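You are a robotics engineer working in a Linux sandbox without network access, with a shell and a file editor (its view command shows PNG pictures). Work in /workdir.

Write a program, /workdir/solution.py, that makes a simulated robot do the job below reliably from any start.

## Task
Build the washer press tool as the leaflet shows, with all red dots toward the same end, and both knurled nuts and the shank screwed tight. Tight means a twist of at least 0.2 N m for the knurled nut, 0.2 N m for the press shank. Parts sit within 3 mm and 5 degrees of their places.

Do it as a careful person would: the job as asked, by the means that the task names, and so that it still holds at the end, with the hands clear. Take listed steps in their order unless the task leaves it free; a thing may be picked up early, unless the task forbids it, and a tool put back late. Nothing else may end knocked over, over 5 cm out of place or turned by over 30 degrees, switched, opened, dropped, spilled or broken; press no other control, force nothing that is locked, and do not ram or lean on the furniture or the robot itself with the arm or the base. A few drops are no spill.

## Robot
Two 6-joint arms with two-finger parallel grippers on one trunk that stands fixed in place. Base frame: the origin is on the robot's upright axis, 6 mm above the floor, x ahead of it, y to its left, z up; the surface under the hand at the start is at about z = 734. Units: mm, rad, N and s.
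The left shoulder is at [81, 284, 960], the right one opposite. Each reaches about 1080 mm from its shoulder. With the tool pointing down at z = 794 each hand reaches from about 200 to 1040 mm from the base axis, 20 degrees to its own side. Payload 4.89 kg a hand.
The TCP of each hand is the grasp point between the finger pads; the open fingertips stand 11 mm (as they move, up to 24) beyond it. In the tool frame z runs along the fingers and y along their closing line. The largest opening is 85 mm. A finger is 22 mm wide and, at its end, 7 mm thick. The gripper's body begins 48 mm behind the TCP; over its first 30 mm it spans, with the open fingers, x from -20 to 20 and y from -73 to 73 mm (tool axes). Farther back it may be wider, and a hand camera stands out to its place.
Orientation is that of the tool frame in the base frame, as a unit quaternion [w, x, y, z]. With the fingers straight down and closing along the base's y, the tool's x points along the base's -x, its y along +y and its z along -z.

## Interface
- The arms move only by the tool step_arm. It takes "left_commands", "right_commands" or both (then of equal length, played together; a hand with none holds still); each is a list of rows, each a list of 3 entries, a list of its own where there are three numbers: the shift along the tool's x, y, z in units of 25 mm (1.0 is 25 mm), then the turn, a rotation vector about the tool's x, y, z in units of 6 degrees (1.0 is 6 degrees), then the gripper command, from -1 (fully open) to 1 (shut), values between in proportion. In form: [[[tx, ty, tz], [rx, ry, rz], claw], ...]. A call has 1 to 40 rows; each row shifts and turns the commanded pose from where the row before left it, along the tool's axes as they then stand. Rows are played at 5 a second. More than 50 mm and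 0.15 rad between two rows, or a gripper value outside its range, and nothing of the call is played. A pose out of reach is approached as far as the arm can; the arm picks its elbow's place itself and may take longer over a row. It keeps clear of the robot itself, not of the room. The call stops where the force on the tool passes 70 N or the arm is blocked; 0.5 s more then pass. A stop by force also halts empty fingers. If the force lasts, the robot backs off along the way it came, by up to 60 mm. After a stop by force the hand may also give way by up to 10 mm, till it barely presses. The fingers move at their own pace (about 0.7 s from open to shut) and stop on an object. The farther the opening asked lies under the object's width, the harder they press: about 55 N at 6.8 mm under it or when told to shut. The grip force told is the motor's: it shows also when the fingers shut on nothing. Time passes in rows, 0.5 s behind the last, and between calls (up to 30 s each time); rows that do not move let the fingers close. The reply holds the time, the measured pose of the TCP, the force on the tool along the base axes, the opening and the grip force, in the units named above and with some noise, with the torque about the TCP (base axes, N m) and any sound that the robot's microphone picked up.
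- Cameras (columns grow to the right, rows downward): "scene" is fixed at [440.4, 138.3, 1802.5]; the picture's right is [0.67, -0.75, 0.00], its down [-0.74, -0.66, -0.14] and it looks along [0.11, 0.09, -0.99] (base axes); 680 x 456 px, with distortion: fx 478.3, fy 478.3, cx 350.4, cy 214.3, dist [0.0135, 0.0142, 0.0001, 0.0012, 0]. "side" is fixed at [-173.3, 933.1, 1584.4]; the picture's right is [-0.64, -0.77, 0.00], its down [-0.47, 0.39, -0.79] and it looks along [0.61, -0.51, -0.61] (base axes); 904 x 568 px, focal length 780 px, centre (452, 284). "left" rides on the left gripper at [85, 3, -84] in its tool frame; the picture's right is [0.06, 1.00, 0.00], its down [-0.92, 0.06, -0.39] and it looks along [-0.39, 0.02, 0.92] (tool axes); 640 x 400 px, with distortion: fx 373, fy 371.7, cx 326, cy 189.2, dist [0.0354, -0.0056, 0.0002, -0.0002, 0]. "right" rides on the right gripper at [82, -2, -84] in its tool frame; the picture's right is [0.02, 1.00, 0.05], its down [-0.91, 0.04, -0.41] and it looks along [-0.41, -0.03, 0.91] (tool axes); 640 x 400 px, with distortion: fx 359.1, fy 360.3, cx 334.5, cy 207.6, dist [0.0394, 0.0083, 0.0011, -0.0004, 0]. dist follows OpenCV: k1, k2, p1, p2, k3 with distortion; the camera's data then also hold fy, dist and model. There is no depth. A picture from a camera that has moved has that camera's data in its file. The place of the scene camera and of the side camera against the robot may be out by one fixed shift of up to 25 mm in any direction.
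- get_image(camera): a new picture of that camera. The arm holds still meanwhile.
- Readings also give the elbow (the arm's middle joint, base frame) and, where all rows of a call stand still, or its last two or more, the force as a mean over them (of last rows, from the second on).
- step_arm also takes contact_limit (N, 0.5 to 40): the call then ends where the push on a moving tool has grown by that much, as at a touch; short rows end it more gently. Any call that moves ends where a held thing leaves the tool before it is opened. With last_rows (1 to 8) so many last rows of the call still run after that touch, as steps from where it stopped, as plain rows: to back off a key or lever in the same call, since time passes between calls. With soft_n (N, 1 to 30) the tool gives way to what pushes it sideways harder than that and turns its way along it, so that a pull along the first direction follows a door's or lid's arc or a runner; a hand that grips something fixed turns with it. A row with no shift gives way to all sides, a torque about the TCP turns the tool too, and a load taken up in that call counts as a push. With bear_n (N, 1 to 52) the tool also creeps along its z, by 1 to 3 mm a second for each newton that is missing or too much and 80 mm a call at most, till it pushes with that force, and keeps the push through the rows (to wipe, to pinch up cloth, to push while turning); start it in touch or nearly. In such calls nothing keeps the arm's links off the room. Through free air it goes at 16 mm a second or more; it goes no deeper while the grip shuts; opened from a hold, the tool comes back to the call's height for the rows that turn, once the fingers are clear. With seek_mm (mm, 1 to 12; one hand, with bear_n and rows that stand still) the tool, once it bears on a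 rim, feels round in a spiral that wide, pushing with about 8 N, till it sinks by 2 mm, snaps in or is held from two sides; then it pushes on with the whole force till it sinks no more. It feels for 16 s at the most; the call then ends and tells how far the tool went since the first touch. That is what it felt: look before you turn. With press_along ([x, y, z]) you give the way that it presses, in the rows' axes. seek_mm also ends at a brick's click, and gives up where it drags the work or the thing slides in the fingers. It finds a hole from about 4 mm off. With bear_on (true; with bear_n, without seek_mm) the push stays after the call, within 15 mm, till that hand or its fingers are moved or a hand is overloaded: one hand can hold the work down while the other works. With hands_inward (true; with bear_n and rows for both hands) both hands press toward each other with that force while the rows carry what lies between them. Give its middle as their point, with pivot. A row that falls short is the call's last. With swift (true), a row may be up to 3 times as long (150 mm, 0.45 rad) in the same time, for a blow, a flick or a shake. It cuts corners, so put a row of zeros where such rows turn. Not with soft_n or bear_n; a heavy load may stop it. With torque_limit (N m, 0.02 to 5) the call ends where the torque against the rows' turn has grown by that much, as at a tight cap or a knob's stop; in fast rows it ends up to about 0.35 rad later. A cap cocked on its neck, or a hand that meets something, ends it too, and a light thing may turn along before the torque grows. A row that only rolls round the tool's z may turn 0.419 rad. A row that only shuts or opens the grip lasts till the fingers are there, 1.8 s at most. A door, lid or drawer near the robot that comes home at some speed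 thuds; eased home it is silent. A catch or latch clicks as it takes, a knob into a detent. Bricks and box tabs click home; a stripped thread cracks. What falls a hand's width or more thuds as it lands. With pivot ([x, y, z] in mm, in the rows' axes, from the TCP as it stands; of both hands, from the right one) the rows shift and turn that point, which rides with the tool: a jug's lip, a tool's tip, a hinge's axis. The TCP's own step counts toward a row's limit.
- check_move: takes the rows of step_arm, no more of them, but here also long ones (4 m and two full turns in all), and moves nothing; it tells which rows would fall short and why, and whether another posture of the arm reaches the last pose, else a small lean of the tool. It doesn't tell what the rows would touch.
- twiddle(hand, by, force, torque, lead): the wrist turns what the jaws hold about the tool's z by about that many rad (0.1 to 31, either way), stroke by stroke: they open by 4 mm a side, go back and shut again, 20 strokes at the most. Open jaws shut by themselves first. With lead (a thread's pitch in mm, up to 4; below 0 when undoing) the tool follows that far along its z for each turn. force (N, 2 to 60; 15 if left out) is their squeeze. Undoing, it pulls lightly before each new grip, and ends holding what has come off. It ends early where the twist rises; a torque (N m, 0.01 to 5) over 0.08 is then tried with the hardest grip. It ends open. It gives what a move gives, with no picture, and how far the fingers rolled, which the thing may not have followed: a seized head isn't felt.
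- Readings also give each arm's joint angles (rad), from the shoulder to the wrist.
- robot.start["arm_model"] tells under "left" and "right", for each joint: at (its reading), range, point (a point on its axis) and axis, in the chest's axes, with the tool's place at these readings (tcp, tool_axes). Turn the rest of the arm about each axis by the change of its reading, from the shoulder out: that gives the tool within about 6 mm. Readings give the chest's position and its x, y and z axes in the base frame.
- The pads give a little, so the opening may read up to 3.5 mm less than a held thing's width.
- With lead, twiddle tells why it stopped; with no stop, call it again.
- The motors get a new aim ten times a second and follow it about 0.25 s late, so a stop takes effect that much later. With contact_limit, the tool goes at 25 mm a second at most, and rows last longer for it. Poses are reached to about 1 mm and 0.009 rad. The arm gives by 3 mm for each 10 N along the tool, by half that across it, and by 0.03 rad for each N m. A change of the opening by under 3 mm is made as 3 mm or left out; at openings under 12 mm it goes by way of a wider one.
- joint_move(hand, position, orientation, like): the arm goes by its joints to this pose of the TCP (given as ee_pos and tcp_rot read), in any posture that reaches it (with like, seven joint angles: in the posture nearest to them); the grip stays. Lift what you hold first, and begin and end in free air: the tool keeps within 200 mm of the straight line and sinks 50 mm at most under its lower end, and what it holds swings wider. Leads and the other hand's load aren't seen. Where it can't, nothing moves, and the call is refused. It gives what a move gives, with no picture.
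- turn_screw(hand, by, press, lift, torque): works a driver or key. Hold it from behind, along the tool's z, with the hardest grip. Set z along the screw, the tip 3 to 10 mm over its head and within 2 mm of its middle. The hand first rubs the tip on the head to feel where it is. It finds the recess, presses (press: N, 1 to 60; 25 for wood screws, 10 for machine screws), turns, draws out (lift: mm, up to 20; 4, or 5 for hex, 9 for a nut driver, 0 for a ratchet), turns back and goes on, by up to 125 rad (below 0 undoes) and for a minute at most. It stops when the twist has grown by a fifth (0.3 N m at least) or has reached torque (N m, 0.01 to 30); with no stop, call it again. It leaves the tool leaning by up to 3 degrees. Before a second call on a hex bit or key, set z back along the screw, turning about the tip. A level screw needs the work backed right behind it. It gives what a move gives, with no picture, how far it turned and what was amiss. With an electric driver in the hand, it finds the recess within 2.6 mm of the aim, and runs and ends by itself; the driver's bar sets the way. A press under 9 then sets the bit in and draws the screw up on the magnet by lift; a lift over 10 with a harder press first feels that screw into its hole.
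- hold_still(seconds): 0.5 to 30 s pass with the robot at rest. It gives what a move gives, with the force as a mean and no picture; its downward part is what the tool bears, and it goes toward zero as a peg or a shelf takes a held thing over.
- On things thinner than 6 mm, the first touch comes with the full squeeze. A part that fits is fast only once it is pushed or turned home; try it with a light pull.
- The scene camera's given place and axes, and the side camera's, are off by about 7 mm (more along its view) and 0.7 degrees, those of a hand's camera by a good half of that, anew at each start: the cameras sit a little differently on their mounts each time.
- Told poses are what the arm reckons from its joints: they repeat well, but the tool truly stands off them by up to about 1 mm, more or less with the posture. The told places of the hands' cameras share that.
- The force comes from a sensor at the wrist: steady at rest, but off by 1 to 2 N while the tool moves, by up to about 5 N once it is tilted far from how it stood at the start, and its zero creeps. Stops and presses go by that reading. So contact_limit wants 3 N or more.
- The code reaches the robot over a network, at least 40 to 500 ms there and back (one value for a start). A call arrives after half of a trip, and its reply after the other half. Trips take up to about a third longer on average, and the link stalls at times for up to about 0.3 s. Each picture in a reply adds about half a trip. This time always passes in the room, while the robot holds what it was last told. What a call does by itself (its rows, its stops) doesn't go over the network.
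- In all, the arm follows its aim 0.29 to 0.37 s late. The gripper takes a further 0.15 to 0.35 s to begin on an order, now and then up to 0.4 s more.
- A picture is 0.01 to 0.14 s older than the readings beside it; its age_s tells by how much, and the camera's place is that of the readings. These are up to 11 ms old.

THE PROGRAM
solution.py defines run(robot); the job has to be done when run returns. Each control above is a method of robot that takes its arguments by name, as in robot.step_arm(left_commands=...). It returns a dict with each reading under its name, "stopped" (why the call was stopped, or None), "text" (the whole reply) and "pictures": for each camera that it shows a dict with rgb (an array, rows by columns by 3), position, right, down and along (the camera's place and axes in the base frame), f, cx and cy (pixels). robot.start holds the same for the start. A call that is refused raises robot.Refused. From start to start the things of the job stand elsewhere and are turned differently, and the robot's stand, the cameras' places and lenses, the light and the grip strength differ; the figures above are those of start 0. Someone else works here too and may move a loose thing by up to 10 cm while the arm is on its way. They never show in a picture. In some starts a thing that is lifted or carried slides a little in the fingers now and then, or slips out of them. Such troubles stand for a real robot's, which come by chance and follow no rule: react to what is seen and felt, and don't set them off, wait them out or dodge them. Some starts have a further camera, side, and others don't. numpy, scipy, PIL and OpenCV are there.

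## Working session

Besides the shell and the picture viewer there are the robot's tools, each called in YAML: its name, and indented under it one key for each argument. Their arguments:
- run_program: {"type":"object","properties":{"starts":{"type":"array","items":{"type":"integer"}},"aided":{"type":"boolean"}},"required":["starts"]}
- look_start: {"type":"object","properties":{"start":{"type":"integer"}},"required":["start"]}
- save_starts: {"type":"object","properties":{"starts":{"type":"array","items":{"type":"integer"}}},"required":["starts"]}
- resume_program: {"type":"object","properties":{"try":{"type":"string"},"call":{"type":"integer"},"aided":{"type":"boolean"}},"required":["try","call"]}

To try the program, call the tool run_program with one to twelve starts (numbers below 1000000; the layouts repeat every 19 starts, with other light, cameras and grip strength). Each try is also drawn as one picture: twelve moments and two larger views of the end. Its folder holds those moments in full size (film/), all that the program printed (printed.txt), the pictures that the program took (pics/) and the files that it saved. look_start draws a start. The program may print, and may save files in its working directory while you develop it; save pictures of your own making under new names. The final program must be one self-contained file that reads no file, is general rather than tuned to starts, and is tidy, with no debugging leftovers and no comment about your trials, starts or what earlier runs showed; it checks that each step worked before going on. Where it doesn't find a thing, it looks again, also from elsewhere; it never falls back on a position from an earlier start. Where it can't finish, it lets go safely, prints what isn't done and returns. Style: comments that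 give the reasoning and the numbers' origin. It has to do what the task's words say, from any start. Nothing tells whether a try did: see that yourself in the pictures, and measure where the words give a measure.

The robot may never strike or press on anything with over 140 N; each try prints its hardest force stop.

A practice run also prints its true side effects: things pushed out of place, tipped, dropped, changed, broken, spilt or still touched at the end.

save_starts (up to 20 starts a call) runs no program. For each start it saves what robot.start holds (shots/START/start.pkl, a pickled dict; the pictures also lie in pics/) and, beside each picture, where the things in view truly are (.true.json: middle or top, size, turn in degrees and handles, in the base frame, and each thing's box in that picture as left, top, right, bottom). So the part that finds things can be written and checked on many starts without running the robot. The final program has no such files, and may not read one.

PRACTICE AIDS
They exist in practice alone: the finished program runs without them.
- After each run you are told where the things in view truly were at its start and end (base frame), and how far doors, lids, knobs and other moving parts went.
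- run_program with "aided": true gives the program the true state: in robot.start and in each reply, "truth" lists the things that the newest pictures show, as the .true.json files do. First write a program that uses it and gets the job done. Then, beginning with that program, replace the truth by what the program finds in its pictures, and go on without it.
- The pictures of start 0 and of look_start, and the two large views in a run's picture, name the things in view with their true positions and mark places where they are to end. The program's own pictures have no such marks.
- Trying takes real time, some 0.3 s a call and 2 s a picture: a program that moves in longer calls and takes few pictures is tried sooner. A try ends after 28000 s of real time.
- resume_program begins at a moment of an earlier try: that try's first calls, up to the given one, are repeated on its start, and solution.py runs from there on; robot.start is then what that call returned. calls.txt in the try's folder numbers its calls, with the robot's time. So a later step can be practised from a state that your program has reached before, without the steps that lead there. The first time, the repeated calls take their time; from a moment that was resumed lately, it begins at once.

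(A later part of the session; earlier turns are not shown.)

run_program:
  starts: [21,22,26,27,28,29,32,33,34,35,36,37]

```text
start 21: the program ran to its end; ended at 2218 s after 954 calls; force stops 0; side effects: none; picture: runs/015_start21/film.png
truly, at the start (base frame, mm): press tool bolster middle [737.0, -49.0, 773.0], turned -77.0 degrees; die plate middle [699.0, 278.0, 768.0], turned -94.0 degrees; stripper plate middle [692.0, 168.0, 766.0], turned -94.0 degrees; punch plate middle [867.0, 244.0, 770.0], turned 118.0 degrees; backing plate middle [562.0, 13.0, 749.0], turned -21.0 degrees; locating dowel middle [585.0, -246.0, 777.0], turned -110.0 degrees; small die ring middle [539.0, -378.0, 748.0], turned -177.0 degrees; strip guide middle [620.0, 177.0, 765.0], turned -94.0 degrees; guide pillar middle [819.0, -285.0, 810.0], turned -46.0 degrees; urethane spring middle [619.0, -432.0, 784.0], turned -166.0 degrees; small punch middle [729.0, -446.0, 785.0], turned 20.0 degrees; locating dowel middle [592.0, -285.0, 777.0], turned -80.0 degrees; large die ring middle [781.0, -439.0, 761.0], turned -40.0 degrees; strip guide middle [569.0, 180.0, 765.0], turned -94.0 degrees; guide pillar middle [794.0, -363.0, 810.0], turned 83.0 degrees; urethane spring middle [722.0, -335.0, 784.0], turned -30.0 degrees
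truly, at the end (base frame, mm): press tool bolster middle [733.0, -49.0, 773.0], turned -86.0 degrees; die plate middle [733.0, -49.0, 771.0], turned -86.0 degrees; stripper plate middle [733.0, -49.0, 792.0], turned -86.0 degrees; punch plate middle [733.0, -49.0, 848.0], turned -84.0 degrees; backing plate middle [733.0, -49.0, 852.0], turned -84.0 degrees; locating dowel middle [710.0, -17.0, 775.0], turned -106.0 degrees; small die ring middle [732.0, -31.0, 771.0], turned -171.0 degrees; strip guide middle [713.0, -50.0, 782.0], turned -85.0 degrees; guide pillar middle [739.0, -115.0, 802.0], turned -41.0 degrees; urethane spring middle [727.0, 17.0, 795.0], turned -165.0 degrees; small punch middle [731.0, -30.0, 821.0], turned 119.0 degrees; locating dowel middle [756.0, -81.0, 775.0], turned -76.0 degrees; large die ring middle [734.0, -68.0, 771.0], turned -55.0 degrees; strip guide middle [753.0, -47.0, 782.0], turned -86.0 degrees; guide pillar middle [727.0, 17.0, 802.0], turned 117.0 degrees; urethane spring middle [739.0, -115.0, 795.0], turned -46.0 degrees
play([], rest=4)
    ~~~~~~~~~^^^^^^^^^^^^
  File "solution.py", line 1116, in play
    reply = self.robot.step_arm(**{self.side + "_commands": rows}, **options)
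  File "solution.py", line 1982, in call
    if _S['t'] > CAP or _time.time() - _T0 > 60 * WALL: raise RuntimeError('time cap')
                                                        ^^^^^^^^^^^^^^^^^^^^^^^^^^^^^^
RuntimeError: time cap

start 22: the program ran to its end; ended at 2346 s after 1074 calls; force stops 0; side effects: none; picture: runs/015_start22/film.png
truly, at the start (base frame, mm): press tool bolster middle [691.0, 71.0, 761.0], turned -87.0 degrees; die plate middle [593.0, 350.0, 758.0], turned -84.0 degrees; stripper plate middle [604.0, 239.0, 756.0], turned -84.0 degrees; punch plate middle [720.0, 310.0, 764.0], turned 116.0 degrees; backing plate middle [541.0, 448.0, 739.0], turned 7.0 degrees; locating dowel middle [587.0, -205.0, 765.0], turned 171.0 degrees; small die ring middle [856.0, -128.0, 738.0], turned 123.0 degrees; strip guide middle [535.0, 237.0, 755.0], turned -84.0 degrees; guide pillar middle [755.0, -185.0, 796.0], turned -145.0 degrees; urethane spring middle [818.0, -75.0, 761.0], turned -78.0 degrees; small punch middle [759.0, -314.0, 773.0], turned -125.0 degrees; locating dowel middle [575.0, -261.0, 765.0], turned 145.0 degrees; large die ring middle [881.0, -275.0, 738.0], turned -12.0 degrees; strip guide middle [485.0, 233.0, 755.0], turned -84.0 degrees; guide pillar middle [805.0, -228.0, 796.0], turned 162.0 degrees; urethane spring middle [730.0, -236.0, 772.0], turned 169.0 degrees
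truly, at the end (base frame, mm): press tool bolster middle [691.0, 71.0, 761.0], turned -88.0 degrees; die plate middle [691.0, 71.0, 760.0], turned -88.0 degrees; stripper plate middle [691.0, 71.0, 779.0], turned -87.0 degrees; punch plate middle [690.0, 72.0, 832.0], turned -88.0 degrees; backing plate middle [690.0, 71.0, 836.0], turned -88.0 degrees; locating dowel middle [711.0, 40.0, 763.0], turned -167.0 degrees; small die ring middle [690.0, 89.0, 760.0], turned 127.0 degrees; strip guide middle [671.0, 70.0, 770.0], turned -88.0 degrees; guide pillar middle [693.0, 9.0, 789.0], turned -133.0 degrees; urethane spring middle [688.0, 133.0, 782.0], turned -115.0 degrees; small punch middle [689.0, 89.0, 806.0], turned -43.0 degrees; locating dowel middle [670.0, 102.0, 763.0], turned 168.0 degrees; large die ring middle [691.0, 54.0, 760.0], turned -12.0 degrees; strip guide middle [710.0, 72.0, 770.0], turned -88.0 degrees; guide pillar middle [688.0, 133.0, 789.0], turned -163.0 degrees; urethane spring middle [693.0, 9.0, 782.0], turned 152.0 degrees
.play(self.path((self.aim, *goals), step))
  File "solution.py", line 1116, in play
    reply = self.robot.step_arm(**{self.side + "_commands": rows}, **options)
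  File "solution.py", line 1982, in call
    if _S['t'] > CAP or _time.time() - _T0 > 60 * WALL: raise RuntimeError('time cap')
                                                        ^^^^^^^^^^^^^^^^^^^^^^^^^^^^^^
RuntimeError: time cap

start 26: the program ran to its end; ended at 1922 s after 867 calls; force stops 11, the hardest at 112 N; side effects: press back is still touched; press shank is still touched; picture: runs/015_start26/film.png
truly, at the start (base frame, mm): press tool bolster middle [774.0, 108.0, 776.0], turned -90.0 degrees; die plate middle [761.0, 290.0, 772.0], turned 167.0 degrees; stripper plate middle [761.0, 396.0, 770.0], turned 107.0 degrees; punch plate middle [872.0, 320.0, 779.0], turned 76.0 degrees; backing plate middle [571.0, 374.0, 753.0], turned -86.0 degrees; locating dowel middle [640.0, -158.0, 780.0], turned -154.0 degrees; small die ring middle [797.0, -353.0, 752.0], turned -166.0 degrees; strip guide middle [690.0, 304.0, 769.0], turned -97.0 degrees; guide pillar middle [860.0, -160.0, 813.0], turned -75.0 degrees; urethane spring middle [873.0, 129.0, 775.0], turned 160.0 degrees; small punch middle [782.0, -278.0, 789.0], turned 29.0 degrees; locating dowel middle [660.0, -205.0, 780.0], turned 69.0 degrees; large die ring middle [659.0, -363.0, 752.0], turned 31.0 degrees; strip guide middle [640.0, 319.0, 769.0], turned 106.0 degrees; guide pillar middle [866.0, -195.0, 813.0], turned -172.0 degrees; urethane spring middle [773.0, -196.0, 788.0], turned 98.0 degrees
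truly, at the end (base frame, mm): press tool bolster middle [648.0, -23.0, 776.0], turned -179.0 degrees; die plate middle [648.0, -23.0, 774.0], turned -179.0 degrees; stripper plate middle [648.0, -23.0, 795.0], turned -179.0 degrees; punch plate middle [650.0, -22.0, 884.0], turned -179.0 degrees; backing plate middle [650.0, -22.0, 889.0], turned -179.0 degrees; locating dowel middle [681.0, -2.0, 778.0], turned 147.0 degrees; small die ring middle [666.0, -23.0, 774.0], turned 107.0 degrees; strip guide middle [647.0, -3.0, 786.0], turned 1.0 degrees; guide pillar middle [581.0, -24.0, 805.0], turned -134.0 degrees; urethane spring middle [714.0, -22.0, 798.0], turned -173.0 degrees; small punch middle [669.0, -22.0, 857.0], turned 24.0 degrees; locating dowel middle [614.0, -44.0, 778.0], turned 0.0 degrees; large die ring middle [629.0, -23.0, 774.0], turned -14.0 degrees; strip guide middle [648.0, -44.0, 786.0], turned 1.0 degrees; guide pillar middle [714.0, -22.0, 805.0], turned -156.0 degrees; urethane spring middle [581.0, -24.0, 798.0], turned 96.0 degrees
gave up the left hand did not arrive: stopped in row 6 (left hand): the force on the tool passed its limit at 110 N (the readings are from after the stop); the commanded pose is now the measured one

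start 27: the program ran to its end; ended at 3459 s after 1515 calls; force stops 14, the hardest at 134 N; side effects: press back is still touched; press shank is still touched; picture: runs/015_start27/film.png
truly, at the start (base frame, mm): press tool bolster middle [885.0, 31.0, 778.0], turned -85.0 degrees; die plate middle [852.0, 413.0, 774.0], turned -85.0 degrees; stripper plate middle [877.0, 290.0, 772.0], turned -100.0 degrees; punch plate middle [970.0, 435.0, 781.0], turned 171.0 degrees; backing plate middle [700.0, 149.0, 754.0], turned -149.0 degrees; locating dowel middle [720.0, -184.0, 782.0], turned 44.0 degrees; small die ring middle [935.0, -379.0, 753.0], turned -4.0 degrees; strip guide middle [789.0, 294.0, 771.0], turned -85.0 degrees; guide pillar middle [919.0, -170.0, 815.0], turned 47.0 degrees; urethane spring middle [742.0, -72.0, 777.0], turned 152.0 degrees; small punch middle [860.0, -296.0, 790.0], turned -95.0 degrees; locating dowel middle [728.0, -236.0, 782.0], turned 37.0 degrees; large die ring middle [698.0, -236.0, 766.0], turned 95.0 degrees; strip guide middle [738.0, 290.0, 771.0], turned -85.0 degrees; guide pillar middle [913.0, -205.0, 815.0], turned -123.0 degrees; urethane spring middle [841.0, -227.0, 789.0], turned 93.0 degrees
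truly, at the end (base frame, mm): press tool bolster middle [744.0, 33.0, 778.0], turned -113.0 degrees; die plate middle [744.0, 33.0, 776.0], turned -113.0 degrees; stripper plate middle [744.0, 33.0, 797.0], turned -113.0 degrees; punch plate middle [741.0, 31.0, 886.0], turned -112.0 degrees; backing plate middle [741.0, 31.0, 891.0], turned -111.0 degrees; locating dowel middle [738.0, 73.0, 780.0], turned 170.0 degrees; small die ring middle [751.0, 50.0, 776.0], turned -13.0 degrees; strip guide middle [725.0, 41.0, 787.0], turned -113.0 degrees; guide pillar middle [771.0, 93.0, 807.0], turned 67.0 degrees; urethane spring middle [719.0, -28.0, 800.0], turned -171.0 degrees; small punch middle [749.0, 47.0, 859.0], turned -135.0 degrees; locating dowel middle [750.0, -6.0, 780.0], turned 75.0 degrees; large die ring middle [737.0, 16.0, 776.0], turned 52.0 degrees; strip guide middle [763.0, 25.0, 787.0], turned -113.0 degrees; guide pillar middle [720.0, -28.0, 807.0], turned -158.0 degrees; urethane spring middle [770.0, 94.0, 800.0], turned 18.0 degrees
gave up the left hand did not arrive: stopped in row 6 (left hand): the force on the tool passed its limit at 99 N (the readings are from after the stop); the commanded pose is now the measured one

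start 28: the program ran to its end; ended at 1882 s after 868 calls; force stops 1, the hardest at 70 N; side effects: none; picture: runs/015_start28/film.png
truly, at the start (base frame, mm): press tool bolster middle [733.0, -195.0, 776.0], turned -142.0 degrees; die plate middle [735.0, 70.0, 775.0], turned -61.0 degrees; stripper plate middle [755.0, 185.0, 773.0], turned 107.0 degrees; punch plate middle [892.0, 139.0, 777.0], turned 84.0 degrees; backing plate middle [575.0, -37.0, 755.0], turned 32.0 degrees; locating dowel middle [524.0, -404.0, 780.0], turned 111.0 degrees; small die ring middle [605.0, -181.0, 754.0], turned -118.0 degrees; strip guide middle [665.0, 84.0, 772.0], turned -104.0 degrees; guide pillar middle [696.0, -432.0, 810.0], turned 131.0 degrees; urethane spring middle [538.0, -610.0, 776.0], turned 107.0 degrees; small punch middle [647.0, -521.0, 788.0], turned -96.0 degrees; locating dowel middle [490.0, -438.0, 780.0], turned 176.0 degrees; large die ring middle [494.0, -664.0, 754.0], turned 94.0 degrees; strip guide middle [617.0, 96.0, 772.0], turned -104.0 degrees; guide pillar middle [685.0, -467.0, 810.0], turned -47.0 degrees; urethane spring middle [639.0, -442.0, 787.0], turned -90.0 degrees
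truly, at the end (base frame, mm): press tool bolster middle [730.0, -193.0, 776.0], turned -150.0 degrees; die plate middle [730.0, -193.0, 775.0], turned -150.0 degrees; stripper plate middle [730.0, -193.0, 793.0], turned -150.0 degrees; punch plate middle [725.0, -205.0, 863.0], turned -156.0 degrees; backing plate middle [724.0, -205.0, 867.0], turned -154.0 degrees; locating dowel middle [713.0, -225.0, 778.0], turned 121.0 degrees; small die ring middle [745.0, -185.0, 775.0], turned 170.0 degrees; strip guide middle [721.0, -177.0, 785.0], turned -150.0 degrees; guide pillar middle [675.0, -226.0, 805.0], turned 117.0 degrees; urethane spring middle [676.0, -225.0, 797.0], turned 168.0 degrees; small punch middle [744.0, -196.0, 841.0], turned -43.0 degrees; locating dowel middle [748.0, -161.0, 779.0], turned -164.0 degrees; large die ring middle [716.0, -202.0, 775.0], turned 75.0 degrees; strip guide middle [740.0, -209.0, 785.0], turned -150.0 degrees; guide pillar middle [784.0, -161.0, 803.0], turned -14.0 degrees; urethane spring middle [783.0, -162.0, 797.0], turned -50.0 degrees
gave up the right hand did not arrive: None

start 29: the program ran to its end; ended at 2216 s after 1041 calls; force stops 10, the hardest at 111 N; side effects: press back is still touched; press shank is still touched; picture: runs/015_start29/film.png
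truly, at the start (base frame, mm): press tool bolster middle [731.0, -59.0, 774.0], turned -120.0 degrees; die plate middle [717.0, 225.0, 770.0], turned -84.0 degrees; stripper plate middle [727.0, 118.0, 769.0], turned -84.0 degrees; punch plate middle [531.0, -50.0, 765.0], turned 65.0 degrees; backing plate middle [576.0, 336.0, 752.0], turned -108.0 degrees; locating dowel middle [511.0, -327.0, 778.0], turned 63.0 degrees; small die ring middle [479.0, -532.0, 752.0], turned 117.0 degrees; strip guide middle [657.0, 116.0, 768.0], turned -84.0 degrees; guide pillar middle [709.0, -311.0, 808.0], turned 130.0 degrees; urethane spring middle [645.0, -545.0, 773.0], turned -8.0 degrees; small punch middle [640.0, -479.0, 786.0], turned 111.0 degrees; locating dowel middle [502.0, -389.0, 778.0], turned 10.0 degrees; large die ring middle [780.0, -228.0, 752.0], turned -83.0 degrees; strip guide middle [612.0, 104.0, 768.0], turned 84.0 degrees; guide pillar middle [720.0, -387.0, 808.0], turned -14.0 degrees; urethane spring middle [666.0, -376.0, 785.0], turned -9.0 degrees
truly, at the end (base frame, mm): press tool bolster middle [565.0, -158.0, 774.0], turned -123.0 degrees; die plate middle [565.0, -158.0, 772.0], turned -123.0 degrees; stripper plate middle [565.0, -158.0, 791.0], turned -123.0 degrees; punch plate middle [576.0, -154.0, 873.0], turned -123.0 degrees; backing plate middle [576.0, -155.0, 877.0], turned -123.0 degrees; locating dowel middle [566.0, -121.0, 776.0], turned 88.0 degrees; small die ring middle [574.0, -144.0, 772.0], turned 116.0 degrees; strip guide middle [549.0, -148.0, 783.0], turned -123.0 degrees; guide pillar middle [600.0, -108.0, 801.0], turned 147.0 degrees; urethane spring middle [599.0, -108.0, 795.0], turned 62.0 degrees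; small punch middle [583.0, -139.0, 848.0], turned 170.0 degrees; locating dowel middle [564.0, -194.0, 776.0], turned 37.0 degrees; large die ring middle [556.0, -172.0, 772.0], turned -132.0 degrees; strip guide middle [581.0, -168.0, 783.0], turned 57.0 degrees; guide pillar middle [533.0, -210.0, 801.0], turned 12.0 degrees; urethane spring middle [533.0, -209.0, 795.0], turned 69.0 degrees
gave up the left hand did not arrive: stopped in row 6 (left hand): the force on the tool passed its limit at 108 N (the readings are from after the stop); the commanded pose is now the measured one

start 32: the program ran to its end; ended at 1734 s after 773 calls; force stops 0; side effects: press nut1 is still touched; picture: runs/015_start32/film.png
truly, at the start (base frame, mm): press tool bolster middle [773.0, 30.0, 765.0], turned -93.0 degrees; die plate middle [779.0, 374.0, 762.0], turned -85.0 degrees; stripper plate middle [766.0, 268.0, 760.0], turned -97.0 degrees; punch plate middle [854.0, 320.0, 768.0], turned 88.0 degrees; backing plate middle [704.0, 452.0, 751.0], turned 152.0 degrees; locating dowel middle [644.0, -181.0, 769.0], turned 106.0 degrees; small die ring middle [630.0, -30.0, 743.0], turned -87.0 degrees; strip guide middle [695.0, 282.0, 759.0], turned -97.0 degrees; guide pillar middle [855.0, -165.0, 799.0], turned 131.0 degrees; urethane spring middle [580.0, -22.0, 764.0], turned -167.0 degrees; small punch middle [745.0, -326.0, 776.0], turned 61.0 degrees; locating dowel middle [638.0, -220.0, 769.0], turned -83.0 degrees; large die ring middle [573.0, -257.0, 743.0], turned 56.0 degrees; strip guide middle [644.0, 289.0, 759.0], turned -97.0 degrees; guide pillar middle [836.0, -265.0, 799.0], turned -91.0 degrees; urethane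 spring middle [786.0, -224.0, 775.0], turned 139.0 degrees
truly, at the end (base frame, mm): press tool bolster middle [773.0, 30.0, 765.0], turned -93.0 degrees; die plate middle [773.0, 30.0, 763.0], turned -93.0 degrees; stripper plate middle [772.0, 30.0, 782.0], turned -93.0 degrees; punch plate middle [854.0, 320.0, 768.0], turned 88.0 degrees; backing plate middle [704.0, 452.0, 751.0], turned 152.0 degrees; locating dowel middle [756.0, 61.0, 767.0], turned 121.0 degrees; small die ring middle [773.0, 47.0, 763.0], turned -59.0 degrees; strip guide middle [754.0, 31.0, 773.0], turned 87.0 degrees; guide pillar middle [855.0, -165.0, 799.0], turned 131.0 degrees; urethane spring middle [580.0, -22.0, 764.0], turned -167.0 degrees; small punch middle [745.0, -326.0, 776.0], turned 61.0 degrees; locating dowel middle [790.0, -2.0, 767.0], turned -67.0 degrees; large die ring middle [771.0, 13.0, 763.0], turned 95.0 degrees; strip guide middle [791.0, 29.0, 773.0], turned 87.0 degrees; guide pillar middle [836.0, -265.0, 799.0], turned -91.0 degrees; urethane spring middle [786.0, -224.0, 775.0], turned 139.0 degrees
gave up no nut is in sight

start 33: the program ran to its end; ended at 2226 s after 1029 calls; force stops 1, the hardest at 77 N; side effects: press shank is still touched; picture: runs/015_start33/film.png
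truly, at the start (base frame, mm): press tool bolster middle [755.0, 135.0, 763.0], turned -81.0 degrees; die plate middle [700.0, 469.0, 758.0], turned -21.0 degrees; stripper plate middle [759.0, 367.0, 756.0], turned 161.0 degrees; punch plate middle [870.0, 186.0, 753.0], turned -88.0 degrees; backing plate middle [577.0, 500.0, 747.0], turned 168.0 degrees; locating dowel middle [650.0, -92.0, 767.0], turned 154.0 degrees; small die ring middle [635.0, -166.0, 751.0], turned 87.0 degrees; strip guide middle [685.0, 335.0, 755.0], turned -61.0 degrees; guide pillar middle [864.0, -73.0, 800.0], turned -11.0 degrees; urethane spring middle [625.0, -26.0, 762.0], turned -167.0 degrees; small punch middle [793.0, -229.0, 775.0], turned -98.0 degrees; locating dowel middle [659.0, -172.0, 767.0], turned 179.0 degrees; large die ring middle [844.0, -330.0, 738.0], turned 1.0 degrees; strip guide middle [640.0, 310.0, 755.0], turned -61.0 degrees; guide pillar middle [848.0, -169.0, 800.0], turned -38.0 degrees; urethane spring middle [771.0, -153.0, 774.0], turned 25.0 degrees
truly, at the end (base frame, mm): press tool bolster middle [755.0, 135.0, 763.0], turned -82.0 degrees; die plate middle [755.0, 134.0, 761.0], turned -82.0 degrees; stripper plate middle [755.0, 135.0, 782.0], turned -82.0 degrees; punch plate middle [753.0, 135.0, 838.0], turned -81.0 degrees; backing plate middle [754.0, 134.0, 843.0], turned -81.0 degrees; locating dowel middle [780.0, 104.0, 765.0], turned 172.0 degrees; small die ring middle [752.0, 153.0, 761.0], turned 68.0 degrees; strip guide middle [735.0, 131.0, 772.0], turned -82.0 degrees; guide pillar middle [744.0, 200.0, 792.0], turned 9.0 degrees; urethane spring middle [765.0, 69.0, 785.0], turned -157.0 degrees; small punch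 middle [751.0, 153.0, 811.0], turned 9.0 degrees; locating dowel middle [730.0, 165.0, 765.0], turned -151.0 degrees; large die ring middle [758.0, 116.0, 761.0], turned 10.0 degrees; strip guide middle [775.0, 138.0, 772.0], turned -82.0 degrees; guide pillar middle [764.0, 69.0, 792.0], turned -14.0 degrees; urethane spring middle [744.0, 200.0, 785.0], turned 38.0 degrees
^^^^^^^^^^^^^^^^^^^^^^^^^^^^^^^^^^^^^^^^^^
  File "solution.py", line 1116, in play
    reply = self.robot.step_arm(**{self.side + "_commands": rows}, **options)
  File "solution.py", line 1982, in call
    if _S['t'] > CAP or _time.time() - _T0 > 60 * WALL: raise RuntimeError('time cap')
                                                        ^^^^^^^^^^^^^^^^^^^^^^^^^^^^^^
RuntimeError: time cap

start 34: the program ran to its end; ended at 1770 s after 763 calls; force stops 0; side effects: press nut0 on the floor; picture: runs/015_start34/film.png
truly, at the start (base frame, mm): press tool bolster middle [716.0, -28.0, 765.0], turned -89.0 degrees; die plate middle [772.0, 203.0, 763.0], turned 32.0 degrees; stripper plate middle [724.0, 322.0, 761.0], turned 46.0 degrees; punch plate middle [911.0, 241.0, 756.0], turned 100.0 degrees; backing plate middle [612.0, 343.0, 755.0], turned 109.0 degrees; locating dowel middle [547.0, -240.0, 769.0], turned -117.0 degrees; small die ring middle [462.0, -305.0, 742.0], turned 15.0 degrees; strip guide middle [694.0, 201.0, 760.0], turned -82.0 degrees; guide pillar middle [748.0, -279.0, 800.0], turned 41.0 degrees; urethane spring middle [750.0, -220.0, 764.0], turned 128.0 degrees; small punch middle [632.0, -415.0, 776.0], turned -110.0 degrees; locating dowel middle [532.0, -294.0, 769.0], turned -10.0 degrees; large die ring middle [499.0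, -128.0, 742.0], turned -78.0 degrees; strip guide middle [646.0, 195.0, 760.0], turned -82.0 degrees; guide pillar middle [725.0, -353.0, 800.0], turned 112.0 degrees; urethane spring middle [675.0, -343.0, 775.0], turned 179.0 degrees
truly, at the end (base frame, mm): press tool bolster middle [716.0, -28.0, 765.0], turned -89.0 degrees; die plate middle [716.0, -29.0, 763.0], turned -89.0 degrees; stripper plate middle [716.0, -28.0, 782.0], turned -89.0 degrees; punch plate middle [911.0, 241.0, 756.0], turned 100.0 degrees; backing plate middle [612.0, 343.0, 755.0], turned 109.0 degrees; locating dowel middle [697.0, 3.0, 767.0], turned -124.0 degrees; small die ring middle [716.0, -11.0, 763.0], turned 71.0 degrees; strip guide middle [697.0, -29.0, 774.0], turned -90.0 degrees; guide pillar middle [579.0, 45.0, 788.0], turned 71.0 degrees; urethane spring middle [573.0, -54.0, 764.0], turned 146.0 degrees; small punch middle [632.0, -415.0, 776.0], turned -110.0 degrees; locating dowel middle [736.0, -60.0, 767.0], turned 11.0 degrees; large die ring middle [716.0, -46.0, 763.0], turned -66.0 degrees; strip guide middle [736.0, -28.0, 774.0], turned -89.0 degrees; guide pillar middle [725.0, -353.0, 800.0], turned 112.0 degrees; urethane spring middle [675.0, -343.0, 775.0], turned 179.0 degrees
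gave up no nut is in sight

start 35: the program ran to its end; ended at 1781 s after 687 calls; force stops 0; side effects: none; picture: runs/015_start35/film.png
truly, at the start (base frame, mm): press tool bolster middle [858.0, 21.0, 766.0], turned -83.0 degrees; die plate middle [781.0, 353.0, 761.0], turned -88.0 degrees; stripper plate middle [786.0, 237.0, 759.0], turned -88.0 degrees; punch plate middle [939.0, 352.0, 764.0], turned -73.0 degrees; backing plate middle [659.0, 418.0, 751.0], turned 48.0 degrees; locating dowel middle [727.0, -214.0, 771.0], turned 153.0 degrees; small die ring middle [755.0, 32.0, 742.0], turned -147.0 degrees; strip guide middle [713.0, 256.0, 758.0], turned 89.0 degrees; guide pillar middle [958.0, -198.0, 803.0], turned -49.0 degrees; urethane spring middle [875.0, -414.0, 778.0], turned -170.0 degrees; small punch middle [902.0, -358.0, 779.0], turned 148.0 degrees; locating dowel middle [725.0, -282.0, 771.0], turned -158.0 degrees; large die ring middle [838.0, -404.0, 754.0], turned -156.0 degrees; strip guide middle [662.0, 238.0, 758.0], turned -88.0 degrees; guide pillar middle [971.0, -276.0, 803.0], turned -97.0 degrees; urethane spring middle [856.0, -299.0, 778.0], turned 163.0 degrees
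truly, at the end (base frame, mm): press tool bolster middle [841.0, 29.0, 766.0], turned -87.0 degrees; die plate middle [841.0, 29.0, 764.0], turned -87.0 degrees; stripper plate middle [841.0, 29.0, 785.0], turned -87.0 degrees; punch plate middle [840.0, 29.0, 841.0], turned -87.0 degrees; backing plate middle [841.0, 29.0, 845.0], turned -86.0 degrees; locating dowel middle [819.0, 62.0, 769.0], turned 156.0 degrees; small die ring middle [840.0, 48.0, 764.0], turned -129.0 degrees; strip guide middle [820.0, 28.0, 776.0], turned 93.0 degrees; guide pillar middle [837.0, 95.0, 795.0], turned -42.0 degrees; urethane spring middle [844.0, -36.0, 788.0], turned -170.0 degrees; small punch middle [839.0, 47.0, 814.0], turned -154.0 degrees; locating dowel middle [863.0, -3.0, 769.0], turned -145.0 degrees; large die ring middle [842.0, 11.0, 764.0], turned -133.0 degrees; strip guide middle [861.0, 30.0, 776.0], turned -87.0 degrees; guide pillar middle [845.0, -36.0, 795.0], turned -87.0 degrees; urethane spring middle [836.0, 94.0, 788.0], turned 145.0 degrees
done []

start 36: the program ran to its end; ended at 2851 s after 1214 calls; force stops 0; side effects: press punch1 is still touched; picture: runs/015_start36/film.png
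truly, at the start (base frame, mm): press tool bolster middle [859.0, -46.0, 777.0], turned -65.0 degrees; die plate middle [878.0, 282.0, 772.0], turned -84.0 degrees; stripper plate middle [891.0, 164.0, 770.0], turned -84.0 degrees; punch plate middle [1038.0, 316.0, 773.0], turned 116.0 degrees; backing plate middle [710.0, -20.0, 753.0], turned -142.0 degrees; locating dowel middle [686.0, -229.0, 781.0], turned -11.0 degrees; small die ring middle [686.0, -144.0, 752.0], turned 28.0 degrees; strip guide middle [824.0, 163.0, 769.0], turned -84.0 degrees; guide pillar middle [911.0, -280.0, 814.0], turned 31.0 degrees; urethane spring middle [719.0, -196.0, 776.0], turned -103.0 degrees; small punch middle [813.0, -436.0, 789.0], turned 99.0 degrees; locating dowel middle [689.0, -292.0, 781.0], turned -98.0 degrees; large die ring middle [622.0, -412.0, 752.0], turned 40.0 degrees; strip guide middle [777.0, 158.0, 769.0], turned -84.0 degrees; guide pillar middle [903.0, -316.0, 814.0], turned 166.0 degrees; urethane spring middle [834.0, -359.0, 788.0], turned -30.0 degrees
truly, at the end (base frame, mm): press tool bolster middle [824.0, 4.0, 777.0], turned 117.0 degrees; die plate middle [824.0, 4.0, 775.0], turned 117.0 degrees; stripper plate middle [823.0, 4.0, 796.0], turned 117.0 degrees; punch plate middle [823.0, 4.0, 852.0], turned -63.0 degrees; backing plate middle [681.0, 26.0, 753.0], turned -127.0 degrees; locating dowel middle [857.0, -17.0, 779.0], turned 177.0 degrees; small die ring middle [832.0, -12.0, 775.0], turned -111.0 degrees; strip guide middle [842.0, 14.0, 786.0], turned 117.0 degrees; guide pillar middle [794.0, 63.0, 806.0], turned 109.0 degrees; urethane spring middle [853.0, -55.0, 799.0], turned -116.0 degrees; small punch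 middle [813.0, -436.0, 789.0], turned 99.0 degrees; locating dowel middle [790.0, 25.0, 779.0], turned 100.0 degrees; large die ring middle [815.0, 20.0, 775.0], turned -105.0 degrees; strip guide middle [805.0, -5.0, 786.0], turned 117.0 degrees; guide pillar middle [853.0, -55.0, 806.0], turned 173.0 degrees; urethane spring middle [794.0, 63.0, 799.0], turned -14.0 degrees
^^^^^^^^^^^^^^^^^^^^^^^^^^^^^^^^^^^^^^^^^^
  File "solution.py", line 1116, in play
    reply = self.robot.step_arm(**{self.side + "_commands": rows}, **options)
  File "solution.py", line 1982, in call
    if _S['t'] > CAP or _time.time() - _T0 > 60 * WALL: raise RuntimeError('time cap')
                                                        ^^^^^^^^^^^^^^^^^^^^^^^^^^^^^^
RuntimeError: time cap

start 37: the program ran to its end; ended at 2645 s after 1225 calls; force stops 1, the hardest at 93 N; side effects: none; picture: runs/015_start37/film.png
truly, at the start (base frame, mm): press tool bolster middle [825.0, 23.0, 770.0], turned -68.0 degrees; die plate middle [837.0, 363.0, 764.0], turned -95.0 degrees; stripper plate middle [823.0, 251.0, 762.0], turned 83.0 degrees; punch plate middle [935.0, 326.0, 771.0], turned -80.0 degrees; backing plate middle [753.0, 400.0, 758.0], turned -154.0 degrees; locating dowel middle [697.0, -230.0, 774.0], turned -115.0 degrees; small die ring middle [928.0, -430.0, 745.0], turned -151.0 degrees; strip guide middle [762.0, 240.0, 761.0], turned -88.0 degrees; guide pillar middle [899.0, -230.0, 807.0], turned 11.0 degrees; urethane spring middle [952.0, -52.0, 769.0], turned 70.0 degrees; small punch middle [847.0, -338.0, 783.0], turned 11.0 degrees; locating dowel middle [691.0, -259.0, 774.0], turned -159.0 degrees; large die ring middle [831.0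, -196.0, 758.0], turned 122.0 degrees; strip guide middle [714.0, 247.0, 761.0], turned 112.0 degrees; guide pillar middle [903.0, -302.0, 807.0], turned 134.0 degrees; urethane spring middle [865.0, -268.0, 782.0], turned 12.0 degrees
truly, at the end (base frame, mm): press tool bolster middle [823.0, 23.0, 770.0], turned -70.0 degrees; die plate middle [823.0, 23.0, 768.0], turned -70.0 degrees; stripper plate middle [823.0, 23.0, 789.0], turned -70.0 degrees; punch plate middle [774.0, 20.0, 839.0], turned -113.0 degrees; backing plate middle [774.0, 19.0, 844.0], turned -113.0 degrees; locating dowel middle [854.0, -2.0, 772.0], turned -145.0 degrees; small die ring middle [817.0, 41.0, 768.0], turned -58.0 degrees; strip guide middle [803.0, 17.0, 779.0], turned -70.0 degrees; guide pillar middle [800.0, 83.0, 800.0], turned 44.0 degrees; urethane spring middle [800.0, 84.0, 793.0], turned 55.0 degrees; small punch middle [781.0, 40.0, 814.0], turned -91.0 degrees; locating dowel middle [792.0, 49.0, 772.0], turned -179.0 degrees; large die ring middle [829.0, 6.0, 768.0], turned 130.0 degrees; strip guide middle [843.0, 30.0, 779.0], turned 110.0 degrees; guide pillar middle [845.0, -39.0, 799.0], turned 155.0 degrees; urethane spring middle [845.0, -39.0, 792.0], turned 8.0 degrees
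gave up the shank did not go into its seat
```

```bash
cd /workdir; cat dev/sum.py; python3 dev/sum.py 015
```

```text
import sys,glob,re
for d in sorted(glob.glob(f'/workdir/runs/{sys.argv[1]}_*'),key=lambda d:int(d.split('start')[1])):
    out=[];tries=0;ev=[];t=0
    for l in open(d+'/log.txt'):
        m=re.match(r'(\d+) (\d+) (.*)',l)
        if not m:
            if 'Error' in l: ev.append(l.strip()[:100])
            continue
        n,t,s=m.groups()
        if s.startswith('above'): tries+=1
        elif s.startswith(('MISHAP','GAVE')): ev.append(f'<{n} '+s.replace('MISHAP ','').replace('the ','')[:60]+'>')
        elif s.startswith('SLID'): ev.append(f'SLID@{n}')
        elif s.startswith('sweep') and '[]' not in s: ev.append(s[7:])
        elif s.startswith(('set down','pull')): ev.append(s.split(' [')[0])
        elif s.startswith('DONE'): ev.append('DONE')
        elif s.startswith('saved'):
            k=s.split()[1]
            if tries>1 or ev: out.append(f'#{k}'+(f'x{tries}' if tries>1 else '')+' '+' '.join(ev[:7])+(f' ..{len(ev)} {ev[-1]}' if len(ev)>7 else ''))
            tries=0;ev=[]; last=k if k!='end' else last
    print(d.split('/')[-1],f't={t} last={last}',' | '.join(out))
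015_start21 t=2218 last=17 #endx32 set down shank <684 shank did not go into its seat> set down shank <762 shank did not go into its seat> set down shank <856 shank did not go into its seat> set down shank ..9 RuntimeError: time cap
015_start22 t=2346 last=17 #9 <349 fingers can't get at nut> <365 fingers can't get at nut> set down nut <402 nut is no longer where it was> | #17 <638 backing plate has moved> <643 backing plate is no longer where it was> | #endx33 set down shank <788 shank did not go into its seat> set down shank <875 shank did not go into its seat> set down shank <955 shank did not go into its seat> set down shank ..11 RuntimeError: time cap
015_start26 t=1922 last=17 #2x2  | #12 <466 spring is no longer where it was> | #endx16 set down shank set down shank <764 shank did not go into its seat> set down shank <856 shank did not go into its seat> <857 left hand did not arrive: stopped in row 10 (left hand): for> <858 left hand did not arrive: stopped in row 6 (left hand): forc> ..14 <864 GAVE UP left hand did not arrive: stopped in row 6 (left han>
015_start27 t=3459 last=17 #0 pull <133 left hand did not arrive: stopped in row 8 (left hand): held> pull | #1 <207 fingers can't get at dowel> <223 fingers can't get at dowel> <239 fingers can't get at dowel> set down dowel <275 fingers can't get at dowel> <291 fingers can't get at dowel> <303 fingers can't get at dowel> ..9 <327 fingers can't get at dowel> | #2 <393 left hand did not arrive: stopped in row 7 (left hand): held> missing ['die plate'] <555 no die plate is in sight> set down die plate set down die plate set down die plate set down die plate ..10 SLID@728 | #7 <854 stripper plate is no longer where it was> | #9x2 set down nut <963 nut sits askew in fingers> set down nut SLID@990 | #16x3 <1228 small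 punch is not in its seat> <1228 fingers can't get at small punch> <1252 fingers can't get at small punch> <1284 left hand did not arrive: stopped in row 5 (left hand): held> set down small punch <1325 small punch has moved> <1337 fingers closed to 0 mm, which is not small punch's width> ..8 <1338 left hand did not arrive: stopped in row 3 (left hand): held> | #endx8 set down shank <1502 shank did not go into its seat> <1503 left hand did not arrive: stopped in row 10 (left hand): for> <1504 left hand did not arrive: stopped in row 6 (left hand): forc> <1505 left hand did not arrive: stopped in row 6 (left hand): forc> <1506 left hand did not arrive: stopped in row 5 (left hand): forc> <1507 left hand did not arrive: stopped in row 6 (left hand): forc> ..13 <1512 GAVE UP left hand did not arrive: stopped in row 6 (left han>
015_start28 t=1882 last=17 #end set down shank set down shank <670 right hand did not arrive: None> <671 right hand did not arrive: stopped in row 10 (right hand): f> set down shank <694 right hand did not arrive: None> set down shank ..22 set down shank
015_start29 t=2216 last=17 #3 <213 right hand did not arrive: stopped in row 4 (right hand): he> set down large ring | #12 <514 right hand did not arrive: stopped in row 8 (right hand): he> | #15 <619 right hand did not arrive: stopped in row 8 (right hand): he> | #endx24 set down shank set down shank <825 shank did not go into its seat> set down shank <935 shank did not go into its seat> set down shank <1031 shank did not go into its seat> ..15 <1038 GAVE UP left hand did not arrive: stopped in row 6 (left han>
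015_start32 t=1734 last=8 #2 <177 left hand did not arrive: stopped in row 7 (left hand): held> | #7 <329 left hand did not arrive: stopped in row 5 (left hand): held> | #8 <384 nut sits askew in fingers> set down nut <407 left hand did not arrive: stopped in row 7 (left hand): held> <437 right hand did not arrive: stopped in row 16 (right hand): h> | #end <584 nut is no longer where it was> <606 fingers met something beside nut> <611 nut is no longer where it was> missing ['nut'] <772 no nut is in sight> <772 no nut is in sight> <772 no nut is in sight> ..14 <772 GAVE UP no nut is in sight>
015_start33 t=2226 last=17 #endx36 set down shank <690 shank did not go into its seat> set down shank <783 shank did not go into its seat> set down shank <889 shank did not go into its seat> set down shank ..11 RuntimeError: time cap
015_start34 t=1770 last=8 #3 <203 large ring has moved> <208 large ring is no longer where it was> | #end <394 right hand did not arrive: stopped in row 19 (right hand): h> set down spring set down pillar <470 fingers closed to 14 mm, which is not nut's width> <475 nut is no longer where it was> <596 fingers closed to 14 mm, which is not nut's width> <601 nut is no longer where it was> ..14 <762 GAVE UP no nut is in sight>
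015_start35 t=1781 last=18 #0 pull | #7 SLID@312 | #9 set down nut | #11 SLID@447 | #18x2 set down shank SLID@669 | #end DONE
015_start36 t=2851 last=14 #0 pull | #8 set down nut | #9 set down pillar set down nut | #14 set down punch plate | #endx29 <717 large punch is not in its seat> <817 large punch did not go into its seat> set down large punch <901 large punch is not in its seat> SLID@923 SLID@934 <998 large punch did not go into its seat> ..21 RuntimeError: time cap
015_start37 t=2645 last=17 #endx80 SLID@597 set down shank <680 shank did not go into its seat> SLID@682 set down shank <743 shank did not go into its seat> set down shank ..25 set down shank
```

```bash
cd /workdir && wc -l src/* && cat dev/build.sh dev/wrap.py dev/x.py
```

```text
   196 src/10_math.py
    49 src/20_parts.py
   250 src/30_view.py
   103 src/35_bench.py
   246 src/40_find.py
   152 src/45_world.py
   186 src/50_arm.py
   158 src/60_plan.py
    72 src/65_move.py
   119 src/70_see.py
   185 src/75_handle.py
   251 src/80_job.py
  1967 total
#!/bin/bash
# concatenates src/ into dev/lib.py (and solution.py with "sol" + extra files, or "final" without the notes)
cd /workdir; cat src/*.py > dev/lib.py
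if [ "$1" = sol ]; then shift; cat dev/lib.py "$@" > solution.py; fi
if [ "$1" = final ]; then grep -v -E '^\s*note\(' dev/lib.py > solution.py; fi
python3 -m py_compile solution.py dev/lib.py


# ---- development wrapper (never part of the final program)
import sys as _sys, types as _types, pickle as _pickle, time as _time, traceback as _tb, os as _os
np.set_printoptions(precision=2, suppress=True, linewidth=250)
_T0 = _time.time()
_log = open('log.txt', 'w', buffering=1); _S = dict(n=0, t=0, job=None, views=[])
def note(*a): print('%d %.0f' % (_S['n'], _S['t']), *[round(float(x), 2) if isinstance(x, (float, np.floating)) else x for x in a], file=_log)
class Proxy:
    def __init__(s, r): s.r = r; s.start = r.start; s.Refused = r.Refused
    def __reduce__(s): return (int, ())
    def __getattr__(s, name):
        def call(**k):
            _S['n'] += 1
            if _S['t'] > CAP or _time.time() - _T0 > 60 * WALL: raise RuntimeError('time cap')
            r = getattr(s.r, name)(**k); _S['t'] = r.get('time', _S['t'])
            if name != 'get_image' and (r.get('stopped') or name != 'step_arm' or 'seek_mm' in k) and 'changed by as much' not in (r.get('stopped') or ''):
                note('  #', name, {a: b for a, b in k.items() if 'commands' not in a}, '|', ' '.join(l for l in r['text'].split('\n') if not l.startswith(('left_', 'right_', 'chest', 'time', 'left joints', 'right joints'))).replace('the force on the tool changed by as much as was asked; the commanded pose now lies on the row\'s line, as far along as the tool got', 'CONTACT')[:420])
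            return r
        return call
def _register():
    m = _types.ModuleType('lib'); m.__dict__.update({k: v for k, v in globals().items() if k != '__name__'}); _sys.modules['lib'] = m
    for c in (Shape, Thing, Camera, View, World, Arm, Job, Seat, Plan): c.__module__ = 'lib'
_look = Arm.look
def _look2(s):
    v = _look(s); w = _S['job'].world
    _S['views'].append((_S['n'], s.side, s.T, s.width, s.load and (s.load.kind, s.held.T), [(t.kind, t.T) for t in w.things if t.kind in KIT] if w else [])); return v
Arm.look = _look2
def save(job, tag):
    _pickle.dump((job, _S['n']), open(f'state_{tag}.pkl', 'wb')); note('saved', tag, 'cpu', _time.process_time(), 'wall min', (_time.time() - _T0) / 60)
def run(robot):
    _register(); robot = Proxy(robot)
    if RESUME:
        job, _S['n'] = _pickle.load(open(RESUME, 'rb')); job.robot = robot
        for a in job.arms: a.robot = robot
        job.world.__dict__.setdefault('rails', [])
    else: job = Job(robot)
    _S['job'] = job
    try: script(job)
    except Exception: note(_tb.format_exc()); print(_tb.format_exc()[-400:])
    save(job, 'end'); _pickle.dump(_S['views'], open('views.pkl', 'wb'))
RESUME=None
LAST=19; CAP=3500; WALL=110
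def script(job):
    try:
        if not RESUME: job.survey(); save(job,'s')
        for n,seat in enumerate(SEATS[:LAST]):
            if seat not in job.world.built: job.mount(seat); save(job,n)
        note('DONE',job.faults); print('done',job.faults)
    except Mishap as e: note('GAVE UP',e); print('gave up',e)
    job.withdraw()
```

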